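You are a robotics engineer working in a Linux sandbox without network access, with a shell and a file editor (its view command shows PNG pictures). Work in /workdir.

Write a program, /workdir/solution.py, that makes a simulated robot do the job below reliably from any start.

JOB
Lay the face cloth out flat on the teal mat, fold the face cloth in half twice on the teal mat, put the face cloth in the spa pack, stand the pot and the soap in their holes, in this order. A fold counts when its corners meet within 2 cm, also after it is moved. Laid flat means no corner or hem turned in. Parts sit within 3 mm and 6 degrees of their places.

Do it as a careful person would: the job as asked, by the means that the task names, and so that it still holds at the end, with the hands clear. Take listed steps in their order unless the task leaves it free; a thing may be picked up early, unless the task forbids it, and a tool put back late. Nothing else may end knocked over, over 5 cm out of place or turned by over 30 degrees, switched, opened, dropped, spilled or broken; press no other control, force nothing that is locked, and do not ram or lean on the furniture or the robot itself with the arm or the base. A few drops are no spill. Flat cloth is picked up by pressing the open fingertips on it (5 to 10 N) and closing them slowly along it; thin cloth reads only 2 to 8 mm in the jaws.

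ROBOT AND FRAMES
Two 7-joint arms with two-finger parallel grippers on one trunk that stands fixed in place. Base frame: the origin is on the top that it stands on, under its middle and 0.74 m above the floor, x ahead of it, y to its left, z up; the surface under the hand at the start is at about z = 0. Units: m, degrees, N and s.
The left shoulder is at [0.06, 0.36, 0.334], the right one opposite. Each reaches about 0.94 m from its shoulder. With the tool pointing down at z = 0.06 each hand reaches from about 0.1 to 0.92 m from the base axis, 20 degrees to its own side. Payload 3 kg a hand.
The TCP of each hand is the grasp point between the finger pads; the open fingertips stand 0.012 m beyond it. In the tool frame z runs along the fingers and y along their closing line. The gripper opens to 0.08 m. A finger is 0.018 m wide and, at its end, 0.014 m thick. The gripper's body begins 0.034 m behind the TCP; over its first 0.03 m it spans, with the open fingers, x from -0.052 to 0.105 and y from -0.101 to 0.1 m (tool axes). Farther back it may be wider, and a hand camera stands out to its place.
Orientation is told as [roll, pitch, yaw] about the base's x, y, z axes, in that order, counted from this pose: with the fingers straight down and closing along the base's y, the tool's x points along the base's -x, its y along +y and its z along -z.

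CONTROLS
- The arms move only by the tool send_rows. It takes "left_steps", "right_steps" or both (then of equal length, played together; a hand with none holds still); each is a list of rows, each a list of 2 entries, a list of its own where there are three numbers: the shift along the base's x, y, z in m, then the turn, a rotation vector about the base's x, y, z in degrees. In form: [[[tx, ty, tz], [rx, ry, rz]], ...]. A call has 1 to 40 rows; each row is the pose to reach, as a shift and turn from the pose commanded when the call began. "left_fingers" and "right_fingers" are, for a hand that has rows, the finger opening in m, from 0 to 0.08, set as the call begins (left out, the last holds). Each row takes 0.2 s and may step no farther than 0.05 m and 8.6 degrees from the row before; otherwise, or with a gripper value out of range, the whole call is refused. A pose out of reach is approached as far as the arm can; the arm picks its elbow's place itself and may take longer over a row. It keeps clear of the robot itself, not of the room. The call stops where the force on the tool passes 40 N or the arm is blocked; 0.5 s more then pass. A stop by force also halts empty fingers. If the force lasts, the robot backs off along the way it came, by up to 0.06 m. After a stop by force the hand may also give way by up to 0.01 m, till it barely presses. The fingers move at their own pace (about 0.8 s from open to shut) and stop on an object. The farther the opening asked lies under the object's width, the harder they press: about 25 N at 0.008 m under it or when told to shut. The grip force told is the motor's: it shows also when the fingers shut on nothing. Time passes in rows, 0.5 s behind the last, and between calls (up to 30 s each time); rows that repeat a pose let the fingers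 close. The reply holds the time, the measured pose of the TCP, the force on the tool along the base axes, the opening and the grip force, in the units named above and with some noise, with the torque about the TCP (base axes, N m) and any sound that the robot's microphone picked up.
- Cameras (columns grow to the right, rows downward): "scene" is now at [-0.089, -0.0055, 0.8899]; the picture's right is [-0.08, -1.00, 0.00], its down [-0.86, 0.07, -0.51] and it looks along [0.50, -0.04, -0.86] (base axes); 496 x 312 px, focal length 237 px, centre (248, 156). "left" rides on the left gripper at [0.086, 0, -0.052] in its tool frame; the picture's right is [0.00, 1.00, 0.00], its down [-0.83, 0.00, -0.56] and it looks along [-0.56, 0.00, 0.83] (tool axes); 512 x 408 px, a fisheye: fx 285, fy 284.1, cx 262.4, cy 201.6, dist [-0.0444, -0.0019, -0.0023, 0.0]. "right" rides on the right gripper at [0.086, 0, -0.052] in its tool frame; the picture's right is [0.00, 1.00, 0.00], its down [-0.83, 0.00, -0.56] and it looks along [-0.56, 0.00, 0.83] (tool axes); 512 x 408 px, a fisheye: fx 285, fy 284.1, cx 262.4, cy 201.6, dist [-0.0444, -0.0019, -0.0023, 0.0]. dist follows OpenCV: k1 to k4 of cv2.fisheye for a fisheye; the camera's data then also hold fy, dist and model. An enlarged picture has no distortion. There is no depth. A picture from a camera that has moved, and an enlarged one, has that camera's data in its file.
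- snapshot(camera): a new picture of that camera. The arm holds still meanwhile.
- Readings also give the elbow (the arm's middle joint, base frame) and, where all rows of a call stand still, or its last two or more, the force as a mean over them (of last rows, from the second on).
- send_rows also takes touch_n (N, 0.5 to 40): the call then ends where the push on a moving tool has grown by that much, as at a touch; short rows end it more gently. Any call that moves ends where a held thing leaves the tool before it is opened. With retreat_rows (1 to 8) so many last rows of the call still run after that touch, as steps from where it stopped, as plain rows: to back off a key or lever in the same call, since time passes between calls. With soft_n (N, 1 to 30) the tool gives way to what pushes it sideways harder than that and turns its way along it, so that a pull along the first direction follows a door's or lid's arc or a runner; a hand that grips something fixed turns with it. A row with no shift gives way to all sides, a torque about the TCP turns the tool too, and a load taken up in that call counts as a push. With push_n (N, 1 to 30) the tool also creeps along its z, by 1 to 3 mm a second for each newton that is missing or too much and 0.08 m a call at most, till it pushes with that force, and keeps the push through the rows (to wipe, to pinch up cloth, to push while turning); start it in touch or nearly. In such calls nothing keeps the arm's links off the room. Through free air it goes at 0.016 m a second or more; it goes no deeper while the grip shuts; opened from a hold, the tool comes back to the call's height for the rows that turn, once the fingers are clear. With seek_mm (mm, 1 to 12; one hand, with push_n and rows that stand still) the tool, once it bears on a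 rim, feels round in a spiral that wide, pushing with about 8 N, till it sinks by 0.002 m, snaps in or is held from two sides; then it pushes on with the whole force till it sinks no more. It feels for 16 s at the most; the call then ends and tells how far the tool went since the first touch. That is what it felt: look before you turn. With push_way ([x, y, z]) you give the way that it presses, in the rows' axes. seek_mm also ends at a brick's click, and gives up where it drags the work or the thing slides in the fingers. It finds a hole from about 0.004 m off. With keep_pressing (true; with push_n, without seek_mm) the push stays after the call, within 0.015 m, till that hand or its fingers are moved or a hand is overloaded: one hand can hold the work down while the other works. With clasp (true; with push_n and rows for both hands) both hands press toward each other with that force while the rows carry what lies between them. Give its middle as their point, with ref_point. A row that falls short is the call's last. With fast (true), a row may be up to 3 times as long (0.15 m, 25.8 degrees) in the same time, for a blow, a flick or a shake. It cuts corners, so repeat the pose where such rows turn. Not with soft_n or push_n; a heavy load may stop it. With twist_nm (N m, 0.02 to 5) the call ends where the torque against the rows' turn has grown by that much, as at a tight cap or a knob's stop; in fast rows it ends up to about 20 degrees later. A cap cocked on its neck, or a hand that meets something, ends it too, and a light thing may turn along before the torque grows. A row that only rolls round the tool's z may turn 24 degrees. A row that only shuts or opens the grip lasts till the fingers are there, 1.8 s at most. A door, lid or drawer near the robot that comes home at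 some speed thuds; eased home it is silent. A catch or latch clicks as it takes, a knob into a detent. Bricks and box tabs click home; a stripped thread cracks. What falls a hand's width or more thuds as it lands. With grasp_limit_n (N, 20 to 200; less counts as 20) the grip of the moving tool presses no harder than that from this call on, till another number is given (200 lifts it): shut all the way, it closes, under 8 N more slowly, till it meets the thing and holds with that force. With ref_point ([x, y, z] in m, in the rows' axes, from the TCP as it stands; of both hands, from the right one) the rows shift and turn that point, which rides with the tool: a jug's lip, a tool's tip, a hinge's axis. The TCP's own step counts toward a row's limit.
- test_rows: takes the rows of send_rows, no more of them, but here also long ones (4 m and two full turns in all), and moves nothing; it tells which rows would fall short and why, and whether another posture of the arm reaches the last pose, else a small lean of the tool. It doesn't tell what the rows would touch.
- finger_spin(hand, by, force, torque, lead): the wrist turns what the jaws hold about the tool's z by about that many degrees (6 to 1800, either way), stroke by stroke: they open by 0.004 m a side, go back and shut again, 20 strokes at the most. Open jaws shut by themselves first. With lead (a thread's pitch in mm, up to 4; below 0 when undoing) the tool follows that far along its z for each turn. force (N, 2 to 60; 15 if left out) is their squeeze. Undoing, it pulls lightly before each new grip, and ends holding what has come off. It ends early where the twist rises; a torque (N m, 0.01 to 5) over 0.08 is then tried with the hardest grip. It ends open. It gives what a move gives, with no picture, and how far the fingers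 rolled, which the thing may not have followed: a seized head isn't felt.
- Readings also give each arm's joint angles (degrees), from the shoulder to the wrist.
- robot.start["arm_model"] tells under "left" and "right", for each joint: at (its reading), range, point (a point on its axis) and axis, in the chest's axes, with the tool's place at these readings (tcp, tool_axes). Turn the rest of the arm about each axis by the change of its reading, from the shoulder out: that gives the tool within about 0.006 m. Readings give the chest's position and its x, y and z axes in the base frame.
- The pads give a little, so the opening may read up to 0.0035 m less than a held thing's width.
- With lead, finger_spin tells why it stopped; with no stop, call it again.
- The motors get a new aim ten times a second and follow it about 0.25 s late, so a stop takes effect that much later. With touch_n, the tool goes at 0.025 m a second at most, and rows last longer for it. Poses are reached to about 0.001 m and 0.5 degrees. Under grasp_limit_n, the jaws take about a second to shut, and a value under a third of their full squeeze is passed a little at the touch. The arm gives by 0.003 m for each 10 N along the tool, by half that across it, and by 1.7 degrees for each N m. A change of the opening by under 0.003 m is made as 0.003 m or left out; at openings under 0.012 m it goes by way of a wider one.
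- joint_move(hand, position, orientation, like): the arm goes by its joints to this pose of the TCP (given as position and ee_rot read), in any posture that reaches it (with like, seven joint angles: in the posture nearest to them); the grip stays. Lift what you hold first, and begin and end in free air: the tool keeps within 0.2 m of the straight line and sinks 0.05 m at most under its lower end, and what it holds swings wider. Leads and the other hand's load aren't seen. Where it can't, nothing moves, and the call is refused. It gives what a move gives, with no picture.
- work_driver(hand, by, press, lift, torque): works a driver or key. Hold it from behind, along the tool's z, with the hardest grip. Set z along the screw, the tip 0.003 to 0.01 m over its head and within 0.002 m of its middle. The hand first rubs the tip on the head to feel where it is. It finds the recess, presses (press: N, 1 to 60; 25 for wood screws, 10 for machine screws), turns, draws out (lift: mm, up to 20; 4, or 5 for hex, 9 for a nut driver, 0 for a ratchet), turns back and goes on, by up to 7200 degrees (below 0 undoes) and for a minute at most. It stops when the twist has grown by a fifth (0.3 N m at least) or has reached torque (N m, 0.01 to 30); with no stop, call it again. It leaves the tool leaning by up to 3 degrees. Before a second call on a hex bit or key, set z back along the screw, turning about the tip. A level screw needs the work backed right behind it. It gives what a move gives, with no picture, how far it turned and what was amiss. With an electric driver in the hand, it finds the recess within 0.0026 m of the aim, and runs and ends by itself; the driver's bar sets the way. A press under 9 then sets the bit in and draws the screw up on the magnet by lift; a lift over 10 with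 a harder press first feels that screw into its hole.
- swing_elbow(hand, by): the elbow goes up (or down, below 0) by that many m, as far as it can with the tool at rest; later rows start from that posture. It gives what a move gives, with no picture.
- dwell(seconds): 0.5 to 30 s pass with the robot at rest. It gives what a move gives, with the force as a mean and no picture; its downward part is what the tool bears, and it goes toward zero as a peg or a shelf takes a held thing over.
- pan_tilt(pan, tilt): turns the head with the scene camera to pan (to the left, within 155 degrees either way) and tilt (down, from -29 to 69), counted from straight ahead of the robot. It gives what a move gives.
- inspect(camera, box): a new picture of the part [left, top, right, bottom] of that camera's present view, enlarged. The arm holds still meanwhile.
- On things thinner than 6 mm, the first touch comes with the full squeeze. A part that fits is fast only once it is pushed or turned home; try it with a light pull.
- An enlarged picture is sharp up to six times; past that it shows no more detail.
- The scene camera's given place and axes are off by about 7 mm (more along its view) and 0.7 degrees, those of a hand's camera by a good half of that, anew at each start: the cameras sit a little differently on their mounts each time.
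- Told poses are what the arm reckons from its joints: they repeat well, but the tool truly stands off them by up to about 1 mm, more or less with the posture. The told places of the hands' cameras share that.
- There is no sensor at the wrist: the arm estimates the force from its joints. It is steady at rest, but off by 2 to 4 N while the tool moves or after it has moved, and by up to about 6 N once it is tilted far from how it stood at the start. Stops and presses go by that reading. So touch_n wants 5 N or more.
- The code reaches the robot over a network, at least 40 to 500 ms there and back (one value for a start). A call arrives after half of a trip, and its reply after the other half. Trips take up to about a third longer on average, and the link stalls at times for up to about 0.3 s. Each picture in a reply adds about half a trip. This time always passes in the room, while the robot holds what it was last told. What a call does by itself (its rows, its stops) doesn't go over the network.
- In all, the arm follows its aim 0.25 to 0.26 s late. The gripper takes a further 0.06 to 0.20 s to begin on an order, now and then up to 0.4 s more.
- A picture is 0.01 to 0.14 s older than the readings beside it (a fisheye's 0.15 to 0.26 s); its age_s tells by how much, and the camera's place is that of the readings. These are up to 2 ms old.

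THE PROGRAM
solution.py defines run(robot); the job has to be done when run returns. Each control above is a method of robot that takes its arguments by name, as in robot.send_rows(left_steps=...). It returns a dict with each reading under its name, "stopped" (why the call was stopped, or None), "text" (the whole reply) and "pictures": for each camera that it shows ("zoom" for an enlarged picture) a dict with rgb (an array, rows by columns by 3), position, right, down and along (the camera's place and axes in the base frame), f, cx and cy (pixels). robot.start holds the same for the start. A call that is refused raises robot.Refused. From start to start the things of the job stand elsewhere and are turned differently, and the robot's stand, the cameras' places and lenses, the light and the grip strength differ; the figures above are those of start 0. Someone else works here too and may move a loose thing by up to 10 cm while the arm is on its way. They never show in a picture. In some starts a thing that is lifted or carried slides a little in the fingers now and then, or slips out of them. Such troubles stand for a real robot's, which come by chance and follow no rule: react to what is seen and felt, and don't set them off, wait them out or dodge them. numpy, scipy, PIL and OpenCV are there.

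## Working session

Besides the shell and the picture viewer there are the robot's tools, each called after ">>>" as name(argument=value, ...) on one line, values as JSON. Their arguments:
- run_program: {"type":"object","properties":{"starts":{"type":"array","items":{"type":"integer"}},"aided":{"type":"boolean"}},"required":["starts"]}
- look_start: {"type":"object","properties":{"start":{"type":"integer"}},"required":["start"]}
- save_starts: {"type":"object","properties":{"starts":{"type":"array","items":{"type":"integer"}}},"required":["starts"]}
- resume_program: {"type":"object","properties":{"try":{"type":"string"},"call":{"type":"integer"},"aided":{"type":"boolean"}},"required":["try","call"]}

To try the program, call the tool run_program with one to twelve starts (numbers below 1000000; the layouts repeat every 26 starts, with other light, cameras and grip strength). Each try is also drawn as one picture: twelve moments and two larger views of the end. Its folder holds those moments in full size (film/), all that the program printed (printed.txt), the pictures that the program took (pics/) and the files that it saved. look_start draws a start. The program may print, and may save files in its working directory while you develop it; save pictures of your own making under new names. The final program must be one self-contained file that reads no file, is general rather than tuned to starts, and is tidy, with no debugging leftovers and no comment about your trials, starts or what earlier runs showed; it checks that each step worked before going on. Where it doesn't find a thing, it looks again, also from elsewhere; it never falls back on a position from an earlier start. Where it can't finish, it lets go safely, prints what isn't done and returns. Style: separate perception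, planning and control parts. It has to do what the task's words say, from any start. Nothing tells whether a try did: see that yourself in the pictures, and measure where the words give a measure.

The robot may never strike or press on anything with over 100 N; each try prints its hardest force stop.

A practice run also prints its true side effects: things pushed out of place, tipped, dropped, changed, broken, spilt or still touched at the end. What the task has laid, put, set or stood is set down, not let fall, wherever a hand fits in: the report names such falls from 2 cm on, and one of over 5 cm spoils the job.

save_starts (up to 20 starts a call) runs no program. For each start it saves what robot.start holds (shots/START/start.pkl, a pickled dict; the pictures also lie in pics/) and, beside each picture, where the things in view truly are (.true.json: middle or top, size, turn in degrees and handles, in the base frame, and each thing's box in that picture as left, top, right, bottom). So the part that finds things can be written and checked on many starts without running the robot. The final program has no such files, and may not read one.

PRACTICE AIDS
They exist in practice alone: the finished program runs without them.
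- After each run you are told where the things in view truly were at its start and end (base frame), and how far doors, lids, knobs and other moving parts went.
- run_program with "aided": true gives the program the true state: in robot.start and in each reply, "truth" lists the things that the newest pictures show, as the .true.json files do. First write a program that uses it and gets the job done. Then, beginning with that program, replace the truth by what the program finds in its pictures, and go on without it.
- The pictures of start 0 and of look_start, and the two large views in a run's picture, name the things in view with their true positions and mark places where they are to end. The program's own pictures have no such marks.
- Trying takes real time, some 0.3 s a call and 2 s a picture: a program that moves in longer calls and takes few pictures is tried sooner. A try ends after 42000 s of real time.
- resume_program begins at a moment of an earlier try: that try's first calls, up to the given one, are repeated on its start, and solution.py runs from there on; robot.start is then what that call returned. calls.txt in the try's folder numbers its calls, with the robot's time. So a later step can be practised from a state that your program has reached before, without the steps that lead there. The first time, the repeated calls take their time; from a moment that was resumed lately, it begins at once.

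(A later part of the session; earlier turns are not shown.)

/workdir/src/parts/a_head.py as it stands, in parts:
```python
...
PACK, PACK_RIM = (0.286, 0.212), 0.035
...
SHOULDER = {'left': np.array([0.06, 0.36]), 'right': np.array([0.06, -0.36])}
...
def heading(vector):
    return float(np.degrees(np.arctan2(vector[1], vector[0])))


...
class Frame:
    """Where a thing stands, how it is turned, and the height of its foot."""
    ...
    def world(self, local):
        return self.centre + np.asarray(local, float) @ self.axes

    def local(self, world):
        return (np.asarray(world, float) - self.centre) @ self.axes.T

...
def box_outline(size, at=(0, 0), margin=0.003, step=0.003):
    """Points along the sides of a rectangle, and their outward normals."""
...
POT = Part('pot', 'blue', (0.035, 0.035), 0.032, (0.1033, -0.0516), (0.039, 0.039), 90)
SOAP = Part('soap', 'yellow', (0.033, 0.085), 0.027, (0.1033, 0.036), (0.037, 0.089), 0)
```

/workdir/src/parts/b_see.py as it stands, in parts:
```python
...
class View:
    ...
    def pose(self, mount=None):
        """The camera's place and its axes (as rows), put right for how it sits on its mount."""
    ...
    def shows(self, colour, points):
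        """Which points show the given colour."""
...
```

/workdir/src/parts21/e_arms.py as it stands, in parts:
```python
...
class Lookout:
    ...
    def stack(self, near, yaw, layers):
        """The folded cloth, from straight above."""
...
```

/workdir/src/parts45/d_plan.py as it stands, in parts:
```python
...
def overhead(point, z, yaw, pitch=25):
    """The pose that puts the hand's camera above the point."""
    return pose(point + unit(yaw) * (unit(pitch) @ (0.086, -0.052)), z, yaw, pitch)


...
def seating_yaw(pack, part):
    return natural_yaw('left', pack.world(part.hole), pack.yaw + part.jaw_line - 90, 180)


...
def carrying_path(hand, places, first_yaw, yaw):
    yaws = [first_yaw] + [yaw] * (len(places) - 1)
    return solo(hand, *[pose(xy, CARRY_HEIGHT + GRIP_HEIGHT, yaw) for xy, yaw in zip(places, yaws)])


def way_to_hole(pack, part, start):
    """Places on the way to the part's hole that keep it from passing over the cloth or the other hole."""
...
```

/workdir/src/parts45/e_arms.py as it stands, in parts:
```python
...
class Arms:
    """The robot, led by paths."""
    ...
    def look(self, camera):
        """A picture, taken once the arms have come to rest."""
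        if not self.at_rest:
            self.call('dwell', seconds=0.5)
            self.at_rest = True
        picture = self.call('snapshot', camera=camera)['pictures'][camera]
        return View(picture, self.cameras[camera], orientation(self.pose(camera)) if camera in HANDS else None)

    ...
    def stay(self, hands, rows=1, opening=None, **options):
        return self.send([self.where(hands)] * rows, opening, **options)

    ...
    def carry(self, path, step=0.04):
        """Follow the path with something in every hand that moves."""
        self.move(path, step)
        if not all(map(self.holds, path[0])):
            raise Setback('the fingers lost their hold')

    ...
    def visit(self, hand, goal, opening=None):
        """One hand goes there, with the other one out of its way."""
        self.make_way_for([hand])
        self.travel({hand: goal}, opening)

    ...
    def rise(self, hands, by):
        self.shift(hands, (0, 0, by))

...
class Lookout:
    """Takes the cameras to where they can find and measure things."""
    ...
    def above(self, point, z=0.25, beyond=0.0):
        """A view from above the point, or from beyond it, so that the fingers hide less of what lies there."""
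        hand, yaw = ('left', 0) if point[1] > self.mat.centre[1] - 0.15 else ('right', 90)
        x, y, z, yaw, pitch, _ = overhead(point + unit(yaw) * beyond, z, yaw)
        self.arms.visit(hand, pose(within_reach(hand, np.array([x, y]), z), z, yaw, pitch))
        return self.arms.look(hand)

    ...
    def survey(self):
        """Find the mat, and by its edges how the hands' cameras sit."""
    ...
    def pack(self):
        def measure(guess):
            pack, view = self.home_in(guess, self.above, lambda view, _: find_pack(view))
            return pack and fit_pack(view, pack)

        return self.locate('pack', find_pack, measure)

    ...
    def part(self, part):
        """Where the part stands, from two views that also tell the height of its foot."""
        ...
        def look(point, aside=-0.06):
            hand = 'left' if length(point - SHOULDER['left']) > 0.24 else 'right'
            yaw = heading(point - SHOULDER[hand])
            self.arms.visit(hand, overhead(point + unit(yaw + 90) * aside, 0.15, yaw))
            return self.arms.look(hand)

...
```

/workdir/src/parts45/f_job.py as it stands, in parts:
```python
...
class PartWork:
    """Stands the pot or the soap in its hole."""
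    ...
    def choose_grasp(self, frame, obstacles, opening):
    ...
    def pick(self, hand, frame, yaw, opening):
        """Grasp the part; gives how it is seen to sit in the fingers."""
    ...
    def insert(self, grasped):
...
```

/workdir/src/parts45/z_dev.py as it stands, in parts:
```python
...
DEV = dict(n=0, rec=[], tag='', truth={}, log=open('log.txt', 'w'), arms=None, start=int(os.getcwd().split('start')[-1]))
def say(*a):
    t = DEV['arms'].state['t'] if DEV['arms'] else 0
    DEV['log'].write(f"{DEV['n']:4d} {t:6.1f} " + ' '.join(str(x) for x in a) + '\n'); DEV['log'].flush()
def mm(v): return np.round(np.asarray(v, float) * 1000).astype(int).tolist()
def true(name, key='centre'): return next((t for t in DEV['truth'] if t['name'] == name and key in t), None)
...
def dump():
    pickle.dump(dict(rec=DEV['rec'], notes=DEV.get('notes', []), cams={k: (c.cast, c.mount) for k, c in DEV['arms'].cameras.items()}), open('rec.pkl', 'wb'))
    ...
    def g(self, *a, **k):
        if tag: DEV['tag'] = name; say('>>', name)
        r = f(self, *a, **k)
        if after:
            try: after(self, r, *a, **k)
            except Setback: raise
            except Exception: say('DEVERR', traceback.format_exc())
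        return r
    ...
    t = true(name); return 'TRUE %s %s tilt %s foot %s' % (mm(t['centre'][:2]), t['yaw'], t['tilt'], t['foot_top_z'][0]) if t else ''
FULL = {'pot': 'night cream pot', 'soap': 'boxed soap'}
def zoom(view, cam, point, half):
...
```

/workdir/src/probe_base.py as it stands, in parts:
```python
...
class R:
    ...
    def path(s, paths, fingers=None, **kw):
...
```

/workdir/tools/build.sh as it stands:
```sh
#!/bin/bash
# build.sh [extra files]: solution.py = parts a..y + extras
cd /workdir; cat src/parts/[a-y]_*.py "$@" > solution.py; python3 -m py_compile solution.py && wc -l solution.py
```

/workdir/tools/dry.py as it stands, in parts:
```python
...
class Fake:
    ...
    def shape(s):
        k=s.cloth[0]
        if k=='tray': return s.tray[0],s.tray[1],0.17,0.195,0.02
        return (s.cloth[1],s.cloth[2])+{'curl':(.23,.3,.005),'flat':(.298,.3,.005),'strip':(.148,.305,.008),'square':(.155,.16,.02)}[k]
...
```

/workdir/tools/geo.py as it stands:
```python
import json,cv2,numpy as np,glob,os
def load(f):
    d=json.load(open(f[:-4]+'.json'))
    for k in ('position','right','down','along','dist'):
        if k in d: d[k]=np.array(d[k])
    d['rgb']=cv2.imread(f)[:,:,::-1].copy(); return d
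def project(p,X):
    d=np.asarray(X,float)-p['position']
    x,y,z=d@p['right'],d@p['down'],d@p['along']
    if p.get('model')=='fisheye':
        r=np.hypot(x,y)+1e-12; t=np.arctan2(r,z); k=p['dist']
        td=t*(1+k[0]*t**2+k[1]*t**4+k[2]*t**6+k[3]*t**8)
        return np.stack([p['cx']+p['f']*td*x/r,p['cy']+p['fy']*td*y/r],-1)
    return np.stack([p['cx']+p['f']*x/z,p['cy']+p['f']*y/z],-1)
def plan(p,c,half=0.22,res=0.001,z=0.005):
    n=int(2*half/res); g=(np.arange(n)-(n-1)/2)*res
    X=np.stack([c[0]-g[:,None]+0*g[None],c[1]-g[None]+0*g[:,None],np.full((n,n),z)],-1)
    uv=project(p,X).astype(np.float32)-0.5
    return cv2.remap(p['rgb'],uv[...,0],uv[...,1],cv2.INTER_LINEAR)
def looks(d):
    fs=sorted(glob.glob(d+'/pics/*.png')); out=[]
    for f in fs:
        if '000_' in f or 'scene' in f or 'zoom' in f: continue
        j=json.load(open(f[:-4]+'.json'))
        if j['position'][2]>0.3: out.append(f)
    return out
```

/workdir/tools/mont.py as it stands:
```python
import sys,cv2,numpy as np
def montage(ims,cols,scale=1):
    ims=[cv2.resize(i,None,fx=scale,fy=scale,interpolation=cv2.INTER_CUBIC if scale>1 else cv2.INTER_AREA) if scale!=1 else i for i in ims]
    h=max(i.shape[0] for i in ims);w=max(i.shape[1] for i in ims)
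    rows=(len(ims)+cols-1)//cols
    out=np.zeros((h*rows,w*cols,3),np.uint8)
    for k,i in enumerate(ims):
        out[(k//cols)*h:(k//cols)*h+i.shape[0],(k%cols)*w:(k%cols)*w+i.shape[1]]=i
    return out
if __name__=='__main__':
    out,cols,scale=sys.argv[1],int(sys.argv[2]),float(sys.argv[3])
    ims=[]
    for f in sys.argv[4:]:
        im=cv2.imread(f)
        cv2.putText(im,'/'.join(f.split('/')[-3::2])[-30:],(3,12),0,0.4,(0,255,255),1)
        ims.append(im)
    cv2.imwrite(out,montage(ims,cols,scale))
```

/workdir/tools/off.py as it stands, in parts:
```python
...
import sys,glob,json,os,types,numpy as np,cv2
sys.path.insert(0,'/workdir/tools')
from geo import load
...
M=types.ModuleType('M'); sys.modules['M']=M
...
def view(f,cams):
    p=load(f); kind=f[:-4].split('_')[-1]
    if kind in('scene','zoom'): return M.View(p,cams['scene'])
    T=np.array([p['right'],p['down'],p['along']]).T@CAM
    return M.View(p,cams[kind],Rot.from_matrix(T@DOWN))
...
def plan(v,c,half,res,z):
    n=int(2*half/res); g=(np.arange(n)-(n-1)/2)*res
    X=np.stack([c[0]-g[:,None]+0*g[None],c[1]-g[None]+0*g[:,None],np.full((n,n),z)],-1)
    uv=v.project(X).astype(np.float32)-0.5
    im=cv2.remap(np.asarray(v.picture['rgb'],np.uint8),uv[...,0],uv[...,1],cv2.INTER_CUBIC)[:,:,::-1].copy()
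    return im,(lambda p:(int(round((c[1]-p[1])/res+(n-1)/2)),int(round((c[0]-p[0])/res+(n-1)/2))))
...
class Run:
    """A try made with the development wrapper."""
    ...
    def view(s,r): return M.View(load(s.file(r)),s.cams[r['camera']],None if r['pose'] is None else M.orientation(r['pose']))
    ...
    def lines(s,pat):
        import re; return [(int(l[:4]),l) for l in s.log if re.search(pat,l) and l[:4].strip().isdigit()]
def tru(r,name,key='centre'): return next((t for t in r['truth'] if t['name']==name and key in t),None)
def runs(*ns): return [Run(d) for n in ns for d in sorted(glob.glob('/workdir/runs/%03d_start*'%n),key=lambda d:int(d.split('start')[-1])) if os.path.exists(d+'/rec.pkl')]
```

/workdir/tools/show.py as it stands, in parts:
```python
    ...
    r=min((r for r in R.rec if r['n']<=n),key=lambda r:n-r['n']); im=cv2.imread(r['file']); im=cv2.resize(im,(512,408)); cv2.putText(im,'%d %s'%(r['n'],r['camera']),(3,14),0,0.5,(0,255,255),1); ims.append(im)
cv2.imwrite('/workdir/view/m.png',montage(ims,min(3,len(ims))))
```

```bash
cd /workdir && cat > /tmp/v.py <<'EOF'
import sys; sys.path.insert(0,'/workdir/tools')
from off import *
ims=[];ms=[]
for s,n,part in((287,169,M.SOAP),(238,545,M.SOAP),(287,176,M.POT),(345,237,M.POT)):
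    R=Run('045_start%d'%s)
    for r in [r for r in R.rec if r['n']<=n][-2:]:
        v=R.view(r); t=tru(r,{'pot':'night cream pot','soap':'boxed soap'}[part.name]); c=np.array(t['centre'])
        im,_=plan(v,c,0.055,0.0006,c[2]); ims.append(im); k=im.shape[0]; g=(np.arange(k)-(k-1)/2)*0.0006
        X=np.stack([c[0]-g[:,None]+0*g[None],c[1]-g[None]+0*g[:,None],np.full((k,k),c[2])],-1)
        ms.append((v.shows(part.colour,X)*255).astype(np.uint8)[...,None].repeat(3,2))
cv2.imwrite('/workdir/view/m.png',montage(ims+ms,8))
EOF
python3 /tmp/v.py
```

```text
(no output)
```

View /workdir/view/m.png

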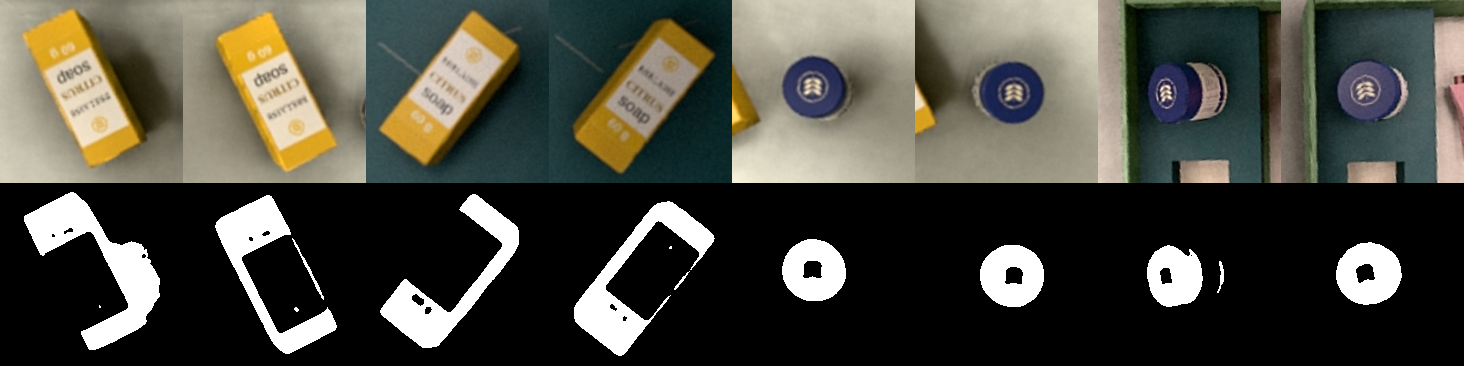

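```bash
cd /workdir && cat > src/x46.py <<'EOF'


# ---- experiment 46: parts let go over walls and hole edges, then viewed ----
POT_AT = [(0.131, -0.0516), (0.136, -0.0516), (0.147, -0.0516), (0.152, -0.0516), (0.156, -0.0516), (0.111, -0.0516), (0.116, -0.0516), (0.121, -0.0516), (0.126, -0.048), (0.143, -0.03), (0.1033, -0.04), (0.066, -0.0516)]
SOAP_AT = [(0.1033, 0.046), (0.1033, 0.056), (0.1033, 0.076), (0.1033, 0.091), (0.1033, 0.106), (0.1033, 0.121), (0.1033, 0.136), (0.109, 0.036), (0.115, 0.04), (0.135, 0.036), (0.15, 0.036), (0.098, 0.042)]
def _run(robot):
    arms = Arms(robot); lookout = Lookout(arms); lookout.survey(); k = DEV['start'] % 13
    for part, at in ((POT, POT_AT[k]), (SOAP, SOAP_AT[k])):
        work = PartWork(arms, lookout, part)
        for _ in range(3):
            try:
                work.pack = pack = lookout.pack(); frame = replace(lookout.part(part), z=0.0); opening = part.size[0] + 0.018
                hand, yaw = work.choose_grasp(frame, pack.world(box_outline(PACK)[0]), opening); work.pick(hand, frame, yaw, opening)
                here = arms.pose('left'); places = way_to_hole(pack, part, here[:2]); places[-1] = pack.world(at)
                arms.carry(carrying_path('left', places, here[3], seating_yaw(pack, part)), 0.03)
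                arms.stay(['left'], 4, part.size[0] + 0.02); arms.rise(['left'], 0.05)
                break
            except Setback: pass
        lookout.above(pack.world(at)); t = true(FULL[part.name]); point = np.array(t['centre'][:2])
        say('RES dropped', part.name, at, t, mm(pack.local(point)))
        yaw = heading(point - SHOULDER['left'])
        for off, z in (((0, -0.06), 0.15), ((0, 0.06), 0.15), ((0, 0.11), 0.11), ((-0.08, 0), 0.11), ((0, -0.11), 0.11), ((0.06, 0), 0.11)):
            with suppress(Setback):
                arms.visit('left', overhead(Frame(point, yaw).world(off), z, yaw))
            arms.look('left')
        say('RES viewed', part.name); dump()
EOF
tools/build.sh src/parts/z_dev.py src/x46.py
```

```text
2011 solution.py
```

>>> run_program(starts=[234,235,236,237,239,240,241,242,243,245,264,270], aided=true)

```text
start 234: the program ran to its end; ended at 137 s after 105 calls; force stops 0; side effects: none; picture: runs/046_start234/film.png
truly, at the start (base frame, m): face cloth middle [0.298, -0.378, 0.018], its own corners [[0.174, -0.421, 0.016], [0.349, -0.494, 0.007], [0.415, -0.358, 0.007], [0.242, -0.256, 0.011]], 40% lying open; teal mat top [0.5, -0.11, 0.0], turned 90.0 degrees; spa pack top [0.576, 0.206, 0.004], turned 85.0 degrees; spa pack middle [0.579, 0.244, 0.018], turned 85.0 degrees; night cream pot middle [0.403, 0.186, 0.016], turned 102.0 degrees; boxed soap middle [0.375, 0.302, 0.014], turned 14.0 degrees
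truly, at the end (base frame, m): face cloth middle [0.298, -0.378, 0.018], its own corners [[0.174, -0.421, 0.016], [0.349, -0.494, 0.007], [0.415, -0.358, 0.007], [0.242, -0.256, 0.011]], 40% lying open; teal mat top [0.5, -0.11, 0.0], turned 90.0 degrees; spa pack top [0.576, 0.206, 0.004], turned 85.0 degrees; spa pack middle [0.579, 0.244, 0.018], turned 85.0 degrees; night cream pot middle [0.639, 0.34, 0.032], turned 117.0 degrees; boxed soap middle [0.545, 0.35, 0.029], turned 86.0 degrees; face cloth tray middle [0.3, -0.377, 0.02], turned 67.0 degrees

start 235: the program ran to its end; ended at 229 s after 196 calls; force stops 0; side effects: none; picture: runs/046_start235/film.png
truly, at the start (base frame, m): face cloth middle [0.292, -0.282, 0.018], its own corners [[0.208, -0.384, 0.016], [0.396, -0.355, 0.007], [0.381, -0.204, 0.007], [0.181, -0.207, 0.011]], 40% lying open; teal mat top [0.5, -0.01, 0.0], turned 90.0 degrees; spa pack top [0.567, 0.307, 0.004], turned 90.0 degrees; spa pack middle [0.567, 0.345, 0.018], turned 90.0 degrees; night cream pot middle [0.375, 0.287, 0.016], turned 88.0 degrees; boxed soap middle [0.387, 0.362, 0.014], turned 117.0 degrees
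truly, at the end (base frame, m): face cloth middle [0.292, -0.282, 0.018], its own corners [[0.208, -0.384, 0.016], [0.396, -0.355, 0.007], [0.381, -0.204, 0.007], [0.181, -0.207, 0.011]], 40% lying open; teal mat top [0.5, -0.01, 0.0], turned 90.0 degrees; spa pack top [0.567, 0.307, 0.004], turned 90.0 degrees; spa pack middle [0.567, 0.345, 0.018], turned 90.0 degrees; night cream pot middle [0.619, 0.451, 0.031], turned -75.0 degrees; boxed soap middle [0.514, 0.445, 0.036], turned 89.0 degrees; face cloth tray middle [0.292, -0.28, 0.02], turned 99.0 degrees

start 236: the program ran to its end; ended at 266 s after 204 calls; force stops 0; side effects: spa soap is still touched; picture: runs/046_start236/film.png
truly, at the start (base frame, m): face cloth middle [0.415, -0.277, 0.018], its own corners [[0.288, -0.312, 0.016], [0.457, -0.396, 0.007], [0.533, -0.265, 0.007], [0.367, -0.152, 0.011]], 40% lying open; teal mat top [0.5, -0.06, 0.0], turned 90.0 degrees; spa pack top [0.544, 0.489, 0.004], turned -81.0 degrees; spa pack middle [0.551, 0.452, 0.018], turned -81.0 degrees; night cream pot middle [0.418, 0.243, 0.016], turned 101.0 degrees; boxed soap middle [0.347, 0.32, 0.014], turned -52.0 degrees; face cloth tray middle [0.416, -0.276, 0.02], turned 64.0 degrees
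truly, at the end (base frame, m): face cloth middle [0.415, -0.277, 0.018], its own corners [[0.288, -0.312, 0.016], [0.457, -0.396, 0.007], [0.533, -0.265, 0.007], [0.367, -0.152, 0.011]], 40% lying open; teal mat top [0.5, -0.06, 0.0], turned 90.0 degrees; spa pack top [0.544, 0.489, 0.004], turned -81.0 degrees; spa pack middle [0.551, 0.452, 0.018], turned -81.0 degrees; night cream pot middle [0.529, 0.271, 0.017], turned -178.0 degrees; boxed soap middle [0.773, 0.381, 0.111], turned -90.0 degrees; face cloth tray middle [0.416, -0.276, 0.02], turned 64.0 degrees

start 237: the program ran to its end; ended at 167 s after 138 calls; force stops 0; side effects: none; picture: runs/046_start237/film.png
truly, at the start (base frame, m): face cloth middle [0.413, -0.247, 0.018], its own corners [[0.392, -0.378, 0.016], [0.54, -0.259, 0.007], [0.452, -0.136, 0.007], [0.28, -0.239, 0.011]], 40% lying open; teal mat top [0.5, -0.01, 0.0], turned 90.0 degrees; spa pack top [0.577, 0.306, 0.004], turned 87.0 degrees; spa pack middle [0.579, 0.344, 0.018], turned 87.0 degrees; night cream pot middle [0.401, 0.279, 0.016], turned 80.0 degrees; boxed soap middle [0.369, 0.351, 0.014], turned 114.0 degrees; face cloth tray middle [0.413, -0.246, 0.02], turned 129.0 degrees
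truly, at the end (base frame, m): face cloth middle [0.413, -0.247, 0.018], its own corners [[0.392, -0.378, 0.016], [0.54, -0.259, 0.007], [0.452, -0.136, 0.007], [0.28, -0.239, 0.011]], 40% lying open; teal mat top [0.5, -0.01, 0.0], turned 90.0 degrees; spa pack top [0.577, 0.306, 0.004], turned 87.0 degrees; spa pack middle [0.579, 0.344, 0.018], turned 87.0 degrees; night cream pot middle [0.637, 0.512, 0.017], turned 0.0 degrees; boxed soap middle [0.501, 0.449, 0.039], turned 87.0 degrees; face cloth tray middle [0.413, -0.246, 0.02], turned 129.0 degrees

start 239: the program ran to its end; ended at 201 s after 133 calls; force stops 0; side effects: none; picture: runs/046_start239/film.png
truly, at the start (base frame, m): face cloth middle [0.379, -0.3, 0.018], its own corners [[0.293, -0.4, 0.016], [0.481, -0.376, 0.007], [0.471, -0.225, 0.007], [0.27, -0.223, 0.011]], 39% lying open; teal mat top [0.5, -0.01, 0.0], turned 90.0 degrees; spa pack top [0.577, 0.413, 0.004], turned -99.0 degrees; spa pack middle [0.571, 0.375, 0.018], turned -99.0 degrees; night cream pot middle [0.387, 0.277, 0.016], turned 86.0 degrees; boxed soap middle [0.338, 0.359, 0.014], turned -166.0 degrees; face cloth tray middle [0.38, -0.299, 0.02], turned 97.0 degrees
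truly, at the end (base frame, m): face cloth middle [0.379, -0.3, 0.018], its own corners [[0.293, -0.4, 0.016], [0.481, -0.376, 0.007], [0.471, -0.225, 0.007], [0.27, -0.223, 0.011]], 39% lying open; teal mat top [0.5, -0.01, 0.0], turned 90.0 degrees; spa pack top [0.577, 0.413, 0.004], turned -99.0 degrees; spa pack middle [0.571, 0.375, 0.018], turned -99.0 degrees; night cream pot middle [0.504, 0.285, 0.03], turned 95.0 degrees; boxed soap middle [0.683, 0.256, 0.036], turned -99.0 degrees; face cloth tray middle [0.38, -0.299, 0.02], turned 97.0 degrees

start 240: the program ran to its end; ended at 137 s after 105 calls; force stops 0; side effects: none; picture: runs/046_start240/film.png
truly, at the start (base frame, m): face cloth middle [0.281, -0.318, 0.018], its own corners [[0.19, -0.414, 0.016], [0.379, -0.398, 0.007], [0.375, -0.247, 0.007], [0.175, -0.237, 0.011]], 40% lying open; teal mat top [0.5, -0.01, 0.0], turned 90.0 degrees; spa pack top [0.559, 0.308, 0.004], turned 80.0 degrees; spa pack middle [0.565, 0.345, 0.018], turned 80.0 degrees; night cream pot middle [0.371, 0.248, 0.016], turned 94.0 degrees; boxed soap middle [0.33, 0.356, 0.014], turned 54.0 degrees
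truly, at the end (base frame, m): face cloth middle [0.281, -0.318, 0.018], its own corners [[0.19, -0.414, 0.016], [0.379, -0.398, 0.007], [0.375, -0.247, 0.007], [0.175, -0.237, 0.011]], 40% lying open; teal mat top [0.5, -0.01, 0.0], turned 90.0 degrees; spa pack top [0.559, 0.308, 0.004], turned 80.0 degrees; spa pack middle [0.565, 0.345, 0.018], turned 80.0 degrees; night cream pot middle [0.635, 0.45, 0.038], turned 93.0 degrees; boxed soap middle [0.444, 0.471, 0.032], turned 80.0 degrees; face cloth tray middle [0.281, -0.317, 0.02], turned 95.0 degrees

start 241: the program ran to its end; ended at 137 s after 124 calls; force stops 0; side effects: none; picture: runs/046_start241/film.png
truly, at the start (base frame, m): face cloth middle [0.47, -0.232, 0.018], its own corners [[0.422, -0.355, 0.016], [0.591, -0.27, 0.007], [0.53, -0.131, 0.007], [0.341, -0.196, 0.011]], 40% lying open; teal mat top [0.5, -0.01, 0.0], turned 90.0 degrees; spa pack top [0.579, 0.299, 0.004], turned 91.0 degrees; spa pack middle [0.578, 0.337, 0.018], turned 91.0 degrees; night cream pot middle [0.414, 0.274, 0.016], turned 92.0 degrees; boxed soap middle [0.361, 0.355, 0.014], turned 111.0 degrees; face cloth tray middle [0.47, -0.231, 0.02], turned 117.0 degrees
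truly, at the end (base frame, m): face cloth middle [0.47, -0.232, 0.018], its own corners [[0.422, -0.355, 0.016], [0.591, -0.27, 0.007], [0.53, -0.131, 0.007], [0.341, -0.196, 0.011]], 40% lying open; teal mat top [0.5, -0.01, 0.0], turned 90.0 degrees; spa pack top [0.579, 0.299, 0.004], turned 91.0 degrees; spa pack middle [0.578, 0.337, 0.018], turned 91.0 degrees; night cream pot middle [0.628, 0.459, 0.038], turned -49.0 degrees; boxed soap middle [0.54, 0.439, 0.028], turned 92.0 degrees; face cloth tray middle [0.47, -0.231, 0.02], turned 117.0 degrees

start 242: the program ran to its end; ended at 119 s after 105 calls; force stops 0; side effects: none; picture: runs/046_start242/film.png
truly, at the start (base frame, m): face cloth middle [0.409, -0.317, 0.018], its own corners [[0.302, -0.393, 0.016], [0.49, -0.415, 0.007], [0.516, -0.266, 0.007], [0.322, -0.216, 0.011]], 40% lying open; teal mat top [0.5, -0.01, 0.0], turned 90.0 degrees; spa pack top [0.564, 0.307, 0.004], turned 88.0 degrees; spa pack middle [0.565, 0.345, 0.018], turned 88.0 degrees; night cream pot middle [0.408, 0.263, 0.016], turned 96.0 degrees; boxed soap middle [0.386, 0.364, 0.014], turned -144.0 degrees; face cloth tray middle [0.41, -0.316, 0.02], turned 83.0 degrees
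truly, at the end (base frame, m): face cloth middle [0.409, -0.317, 0.018], its own corners [[0.302, -0.393, 0.016], [0.49, -0.415, 0.007], [0.516, -0.266, 0.007], [0.322, -0.216, 0.011]], 40% lying open; teal mat top [0.5, -0.01, 0.0], turned 90.0 degrees; spa pack top [0.564, 0.306, 0.004], turned 88.0 degrees; spa pack middle [0.565, 0.344, 0.018], turned 88.0 degrees; night cream pot middle [0.621, 0.448, 0.031], turned 48.0 degrees; boxed soap middle [0.53, 0.461, 0.036], turned -93.0 degrees; face cloth tray middle [0.41, -0.316, 0.02], turned 83.0 degrees

start 243: the program ran to its end; ended at 244 s after 155 calls; force stops 0; side effects: none; picture: runs/046_start243/film.png
truly, at the start (base frame, m): face cloth middle [0.339, -0.248, 0.018], its own corners [[0.259, -0.352, 0.016], [0.445, -0.317, 0.007], [0.426, -0.167, 0.007], [0.226, -0.177, 0.011]], 40% lying open; teal mat top [0.5, -0.01, 0.0], turned 90.0 degrees; spa pack top [0.577, 0.302, 0.004], turned 93.0 degrees; spa pack middle [0.575, 0.34, 0.018], turned 93.0 degrees; night cream pot middle [0.405, 0.259, 0.016], turned 93.0 degrees; boxed soap middle [0.331, 0.392, 0.014], turned -48.0 degrees; face cloth tray middle [0.34, -0.246, 0.02], turned 101.0 degrees
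truly, at the end (base frame, m): face cloth middle [0.339, -0.248, 0.018], its own corners [[0.259, -0.352, 0.016], [0.445, -0.317, 0.007], [0.426, -0.167, 0.007], [0.226, -0.177, 0.011]], 40% lying open; teal mat top [0.5, -0.01, 0.0], turned 90.0 degrees; spa pack top [0.577, 0.302, 0.004], turned 93.0 degrees; spa pack middle [0.575, 0.34, 0.018], turned 93.0 degrees; night cream pot middle [0.597, 0.485, 0.051], turned 100.0 degrees; boxed soap middle [0.535, 0.428, 0.035], turned 115.0 degrees; face cloth tray middle [0.34, -0.246, 0.02], turned 101.0 degrees

start 245: the program ran to its end; ended at 114 s after 105 calls; force stops 0; side effects: none; picture: runs/046_start245/film.png
truly, at the start (base frame, m): face cloth middle [0.45, -0.256, 0.018], its own corners [[0.361, -0.354, 0.016], [0.55, -0.335, 0.007], [0.544, -0.184, 0.007], [0.343, -0.176, 0.011]], 40% lying open; teal mat top [0.5, -0.01, 0.0], turned 90.0 degrees; spa pack top [0.575, 0.421, 0.004], turned -86.0 degrees; spa pack middle [0.578, 0.383, 0.018], turned -86.0 degrees; night cream pot middle [0.41, 0.286, 0.016], turned 100.0 degrees; boxed soap middle [0.384, 0.374, 0.014], turned 131.0 degrees; face cloth tray middle [0.451, -0.255, 0.02], turned 96.0 degrees
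truly, at the end (base frame, m): face cloth middle [0.45, -0.256, 0.018], its own corners [[0.361, -0.354, 0.016], [0.55, -0.335, 0.007], [0.544, -0.184, 0.007], [0.343, -0.176, 0.011]], 40% lying open; teal mat top [0.5, -0.01, 0.0], turned 90.0 degrees; spa pack top [0.575, 0.421, 0.004], turned -86.0 degrees; spa pack middle [0.578, 0.383, 0.018], turned -86.0 degrees; night cream pot middle [0.531, 0.312, 0.038], turned 101.0 degrees; boxed soap middle [0.628, 0.289, 0.036], turned 94.0 degrees; face cloth tray middle [0.451, -0.255, 0.02], turned 96.0 degrees

start 264: the program ran to its end; ended at 182 s after 152 calls; force stops 0; side effects: none; picture: runs/046_start264/film.png
truly, at the start (base frame, m): face cloth middle [0.322, -0.268, 0.018], its own corners [[0.191, -0.284, 0.016], [0.346, -0.393, 0.007], [0.441, -0.274, 0.007], [0.294, -0.137, 0.011]], 40% lying open; teal mat top [0.5, -0.01, 0.0], turned 90.0 degrees; spa pack top [0.575, 0.305, 0.004], turned 89.0 degrees; spa pack middle [0.576, 0.343, 0.018], turned 89.0 degrees; night cream pot middle [0.41, 0.259, 0.016], turned 104.0 degrees; boxed soap middle [0.379, 0.374, 0.014], turned -87.0 degrees; face cloth tray middle [0.324, -0.268, 0.02], turned 55.0 degrees
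truly, at the end (base frame, m): face cloth middle [0.322, -0.268, 0.018], its own corners [[0.191, -0.284, 0.016], [0.346, -0.393, 0.007], [0.441, -0.274, 0.007], [0.294, -0.137, 0.011]], 40% lying open; teal mat top [0.5, -0.01, 0.0], turned 90.0 degrees; spa pack top [0.575, 0.305, 0.004], turned 89.0 degrees; spa pack middle [0.576, 0.343, 0.018], turned 89.0 degrees; night cream pot middle [0.63, 0.538, 0.017], turned -6.0 degrees; boxed soap middle [0.471, 0.447, 0.049], turned -91.0 degrees; face cloth tray middle [0.324, -0.268, 0.02], turned 55.0 degrees

start 270: the program ran to its end; ended at 152 s after 105 calls; force stops 0; side effects: none; picture: runs/046_start270/film.png
truly, at the start (base frame, m): face cloth middle [0.335, -0.284, 0.018], its own corners [[0.204, -0.298, 0.016], [0.357, -0.409, 0.007], [0.453, -0.292, 0.007], [0.309, -0.153, 0.011]], 40% lying open; teal mat top [0.5, -0.01, 0.0], turned 90.0 degrees; spa pack top [0.56, 0.305, 0.004], turned 86.0 degrees; spa pack middle [0.562, 0.343, 0.018], turned 86.0 degrees; night cream pot middle [0.395, 0.258, 0.016], turned 79.0 degrees; boxed soap middle [0.355, 0.358, 0.014], turned -21.0 degrees; face cloth tray middle [0.337, -0.284, 0.02], turned 54.0 degrees
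truly, at the end (base frame, m): face cloth middle [0.335, -0.284, 0.018], its own corners [[0.204, -0.298, 0.016], [0.357, -0.409, 0.007], [0.453, -0.292, 0.007], [0.309, -0.153, 0.011]], 40% lying open; teal mat top [0.5, -0.01, 0.0], turned 90.0 degrees; spa pack top [0.56, 0.305, 0.004], turned 86.0 degrees; spa pack middle [0.562, 0.343, 0.018], turned 86.0 degrees; night cream pot middle [0.593, 0.45, 0.038], turned 83.0 degrees; boxed soap middle [0.539, 0.507, 0.017], turned 126.0 degrees; face cloth tray middle [0.337, -0.284, 0.02], turned 54.0 degrees
```

```bash
cd /workdir; for d in runs/046_start*; do echo == $d; grep -E "RES dropped|SETBACK|ERR|unwind|fall short|out of reach" $d/log.txt | cut -c1-330; done
```

```text
== runs/046_start234
  42   60.2 RES dropped pot (0.131, -0.0516) {'name': 'night cream pot', 'centre': [0.639, 0.34, 0.032], 'size': [0.035, 0.035, 0.032], 'yaw': 117.0, 'tilt': 55, 'foot_top_z': [0.004, 0.06]} [100, -52]
  87  116.7 RES dropped soap (0.1033, 0.046) {'name': 'boxed soap', 'centre': [0.545, 0.35, 0.029], 'size': [0.033, 0.085, 0.027], 'yaw': 86.0, 'tilt': 11, 'foot_top_z': [0.008, 0.05]} [103, 43]
== runs/046_start235
  37   47.6 SETBACK stopped in row 13 (left hand): the held thing left the tool; the commanded pose is now the measured one
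  62   81.2 SETBACK stopped in row 25 (left hand): the held thing left the tool; the commanded pose is now the measured one
  88  120.9 RES dropped pot (0.136, -0.0516) {'name': 'night cream pot', 'centre': [0.619, 0.451, 0.031], 'size': [0.035, 0.035, 0.032], 'yaw': -75.0, 'tilt': 139, 'foot_top_z': [0.005, 0.056]} [109, -55]
 128  160.7 SETBACK stopped in row 4 (left hand): the held thing left the tool; the commanded pose is now the measured one
 149  183.8 SETBACK stopped in row 7 (left hand): the held thing left the tool; the commanded pose is now the measured one
 178  213.3 RES dropped soap (0.1033, 0.056) {'name': 'boxed soap', 'centre': [0.514, 0.445, 0.036], 'size': [0.033, 0.085, 0.027], 'yaw': 89.0, 'tilt': 0, 'foot_top_z': [0.022, 0.049]} [103, 54]
== runs/046_start236
  32   39.2 SETBACK the pot has moved
  61   77.5 RES dropped pot (0.147, -0.0516) {'name': 'night cream pot', 'centre': [0.529, 0.271, 0.017], 'size': [0.035, 0.035, 0.032], 'yaw': -178.0, 'tilt': 89, 'foot_top_z': [-0.002, 0.037]} [175, -51]
 101  119.5    TXT send_rows left hand out of reach, approached as far as the arm can: row 2 (row 2: joint 4 at its end (1 is at the shoulder); short by 0.01 m and 0.0 degrees)
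 101  119.5 SETBACK a pose is out of reach
 102  120.5    TXT send_rows left hand out of reach, approached as far as the arm can: row 1 (row 1: joint 4 at its end (1 is at the shoulder); short by 0.036 m and 0.0 degrees)
 102  120.5 SETBACK a pose is out of reach
 102  120.5 >> unwind
 103  121.3    TXT send_rows left hand out of reach, approached as far as the arm can: row 1 (row 1: joint 4 at its end (1 is at the shoulder); short by 0.033 m and 0.0 degrees)
 103  121.3 SETBACK a pose is out of reach
 139  166.8    TXT send_rows left hand out of reach, approached as far as the arm can: row 5 (row 5: the arm is stretched; short by 0.04 m and 4.0 degrees)
 139  166.8 SETBACK a pose is out of reach
 139  166.8 >> unwind
 142  178.1    TXT send_rows left hand out of reach, approached as far as the arm can: row 21 (row 21: the arm is stretched; short by 0.042 m and 2.0 degrees)
 142  178.1 SETBACK a pose is out of reach
 177  223.1    TXT send_rows left hand out of reach, approached as far as the arm can: row 5 (row 5: the arm is stretched; short by 0.039 m and 4.0 degrees)
 177  223.1 SETBACK a pose is out of reach
 177  223.1 >> unwind
 180  233.6    TXT send_rows left hand out of reach, approached as far as the arm can: row 21 (row 21: the arm is stretched; short by 0.04 m and 2.0 degrees)
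 180  233.6 SETBACK a pose is out of reach
 183  239.6 RES dropped soap (0.1033, 0.076) {'name': 'boxed soap', 'centre': [0.693, 0.361, 0.238], 'size': [0.033, 0.085, 0.027], 'yaw': -90.0, 'tilt': 25, 'foot_top_z': [0.208, 0.268]} [113, 126]
 199  254.9    TXT send_rows left hand out of reach, approached as far as the arm can: row 2 (row 2: the arm is stretched; short by 0.039 m and 0.0 degrees)
 199  254.9 SETBACK a pose is out of reach
 199  254.9 >> unwind
 200  256.9    TXT send_rows left hand out of reach, approached as far as the arm can: row 3 (row 3: the arm is stretched; short by 0.03 m and 0.0 degrees)
 202  264.4    TXT send_rows left hand out of reach, approached as far as the arm can: row 11 (row 11: the arm is stretched; short by 0.039 m and 2.0 degrees)
 202  264.4 SETBACK a pose is out of reach
== runs/046_start237
  42   59.3 RES dropped pot (0.152, -0.0516) {'name': 'night cream pot', 'centre': [0.637, 0.512, 0.017], 'size': [0.035, 0.035, 0.032], 'yaw': 0.0, 'tilt': 89, 'foot_top_z': [-0.004, 0.039]} [171, -51]
  65   82.2    TXT send_rows left hand out of reach, approached as far as the arm can: row 8 (row 8: the arm is stretched; short by 0.023 m and 2.0 degrees)
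  65   82.2 SETBACK a pose is out of reach
  65   82.2 >> unwind
  68   90.0    TXT send_rows left hand out of reach, approached as far as the arm can: row 8 (row 8: the arm is stretched; short by 0.036 m and 4.0 degrees)
  91  115.9 SETBACK stopped in row 6 (left hand): the held thing left the tool; the commanded pose is now the measured one
 120  148.8 RES dropped soap (0.1033, 0.091) {'name': 'boxed soap', 'centre': [0.501, 0.449, 0.039], 'size': [0.033, 0.085, 0.027], 'yaw': 87.0, 'tilt': 27, 'foot_top_z': [0.008, 0.071]} [102, 83]
== runs/046_start239
  32   49.0 SETBACK the pot has moved
  61   96.2 RES dropped pot (0.111, -0.0516) {'name': 'night cream pot', 'centre': [0.504, 0.285, 0.03], 'size': [0.035, 0.035, 0.032], 'yaw': 95.0, 'tilt': 35, 'foot_top_z': [0.007, 0.054]} [100, -52]
 112  167.9 RES dropped soap (0.1033, 0.121) {'name': 'boxed soap', 'centre': [0.683, 0.256, 0.036], 'size': [0.033, 0.085, 0.027], 'yaw': -99.0, 'tilt': 37, 'foot_top_z': [0.0, 0.073]} [102, 129]
 128  187.1    TXT send_rows left hand out of reach, approached as far as the arm can: row 2 (row 2: the arm is stretched; short by 0.041 m and 0.0 degrees)
 128  187.1 SETBACK a pose is out of reach
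 128  187.1 >> unwind
 129  188.9    TXT send_rows left hand out of reach, approached as far as the arm can: row 3 (row 3: joint 3 at its end (1 is at the shoulder); short by 0.03 m and 0.0 degrees)
 131  199.1    TXT send_rows left hand out of reach, approached as far as the arm can: row 13 (row 13: the arm is stretched; short by 0.04 m and 2.0 degrees)
 131  199.1 SETBACK a pose is out of reach
== runs/046_start240
  42   63.9 RES dropped pot (0.116, -0.0516) {'name': 'night cream pot', 'centre': [0.635, 0.45, 0.038], 'size': [0.035, 0.035, 0.032], 'yaw': 93.0, 'tilt': 0, 'foot_top_z': [0.022, 0.054]} [115, -51]
  87  118.3 RES dropped soap (0.1033, 0.136) {'name': 'boxed soap', 'centre': [0.444, 0.471, 0.032], 'size': [0.033, 0.085, 0.027], 'yaw': 80.0, 'tilt': 29, 'foot_top_z': [0.0, 0.065]} [104, 140]
== runs/046_start241
  32   38.0 SETBACK the pot has moved
  61   78.2 RES dropped pot (0.121, -0.0516) {'name': 'night cream pot', 'centre': [0.628, 0.459, 0.038], 'size': [0.035, 0.035, 0.032], 'yaw': -49.0, 'tilt': 0, 'foot_top_z': [0.022, 0.054]} [122, -53]
 106  121.9 RES dropped soap (0.109, 0.036) {'name': 'boxed soap', 'centre': [0.54, 0.439, 0.028], 'size': [0.033, 0.085, 0.027], 'yaw': 92.0, 'tilt': 29, 'foot_top_z': [0.008, 0.048]} [103, 35]
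== runs/046_start242
  42   57.8 RES dropped pot (0.126, -0.048) {'name': 'night cream pot', 'centre': [0.621, 0.448, 0.032], 'size': [0.035, 0.035, 0.032], 'yaw': 48.0, 'tilt': 130, 'foot_top_z': [0.003, 0.06]} [105, -52]
  87  103.8 RES dropped soap (0.115, 0.04) {'name': 'boxed soap', 'centre': [0.53, 0.461, 0.036], 'size': [0.033, 0.085, 0.027], 'yaw': -93.0, 'tilt': 0, 'foot_top_z': [0.022, 0.049]} [115, 40]
== runs/046_start243
  37   60.3 SETBACK stopped in row 19 (left hand): the held thing left the tool; the commanded pose is now the measured one
  62  103.0 SETBACK stopped in row 26 (left hand): the held thing left the tool; the commanded pose is now the measured one
  92  155.1 RES dropped pot (0.143, -0.03) {'name': 'night cream pot', 'centre': [0.597, 0.485, 0.051], 'size': [0.035, 0.035, 0.032], 'yaw': 100.0, 'tilt': 0, 'foot_top_z': [0.035, 0.067]} [143, -31]
 137  220.7 RES dropped soap (0.135, 0.036) {'name': 'boxed soap', 'centre': [0.535, 0.428, 0.035], 'size': [0.033, 0.085, 0.027], 'yaw': 115.0, 'tilt': 148, 'foot_top_z': [0.008, 0.062]} [92, 32]
== runs/046_start245
  42   53.5 RES dropped pot (0.066, -0.0516) {'name': 'night cream pot', 'centre': [0.531, 0.312, 0.038], 'size': [0.035, 0.035, 0.032], 'yaw': 101.0, 'tilt': 0, 'foot_top_z': [0.022, 0.054]} [67, -53]
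  87   99.8 RES dropped soap (0.098, 0.042) {'name': 'boxed soap', 'centre': [0.628, 0.289, 0.036], 'size': [0.033, 0.085, 0.027], 'yaw': 94.0, 'tilt': 0, 'foot_top_z': [0.022, 0.049]} [97, 42]
== runs/046_start264
  32   38.0 SETBACK the pot has moved
  56   70.7 SETBACK stopped in row 19 (left hand): the held thing left the tool; the commanded pose is now the measured one
  86  112.3 RES dropped pot (0.156, -0.0516) {'name': 'night cream pot', 'centre': [0.63, 0.538, 0.017], 'size': [0.035, 0.035, 0.032], 'yaw': -6.0, 'tilt': 89, 'foot_top_z': [-0.003, 0.038]} [199, -51]
  93  119.6    TXT send_rows left hand out of reach, approached as far as the arm can: row 2 (row 2: joint 1 at its end (1 is at the shoulder); short by 0.032 m and 0.0 degrees)
  93  119.6 SETBACK a pose is out of reach
  93  119.6 >> unwind
  94  120.5    TXT send_rows left hand out of reach, approached as far as the arm can: row 2 (row 2: joint 1 at its end (1 is at the shoulder); short by 0.036 m and 0.0 degrees)
 134  165.2 RES dropped soap (0.1033, 0.106) {'name': 'boxed soap', 'centre': [0.471, 0.447, 0.049], 'size': [0.033, 0.085, 0.027], 'yaw': -91.0, 'tilt': 0, 'foot_top_z': [0.035, 0.062]} [104, 105]
== runs/046_start270
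  42   67.4 RES dropped pot (0.1033, -0.04) {'name': 'night cream pot', 'centre': [0.593, 0.45, 0.038], 'size': [0.035, 0.035, 0.032], 'yaw': 83.0, 'tilt': 0, 'foot_top_z': [0.022, 0.054]} [110, -22]
  87  128.6 RES dropped soap (0.15, 0.036) {'name': 'boxed soap', 'centre': [0.539, 0.507, 0.017], 'size': [0.033, 0.085, 0.027], 'yaw': 126.0, 'tilt': 90, 'foot_top_z': [0.0, 0.033]} [163, 36]
```

```bash
cd /workdir && cat > /tmp/v.py <<'EOF'
import sys; sys.path.insert(0,'/workdir/tools')
from off import *
FULL={'pot':'night cream pot','soap':'boxed soap'}
ims=[]
for R in runs(46):
  for name in ('pot','soap'):
    for n,l in R.lines('RES viewed '+name):
        rs=[r for r in R.rec if r['n']<=n][-6:]
        for r in (rs[2],rs[3],rs[4]):
            v=R.view(r); t=next(filter(None,(tru(q,FULL[name]) for q in rs))); c=np.array(t['centre'])
            im,_=plan(v,c,0.06,0.0007,c[2]); cv2.putText(im,'%d t%s'%(R.start,t['tilt']),(3,12),0,0.4,(0,255,255),1); ims.append(im)
cv2.imwrite('/workdir/view/m.png',montage(ims,12))
EOF
python3 /tmp/v.py
```

```text
(no output)
```

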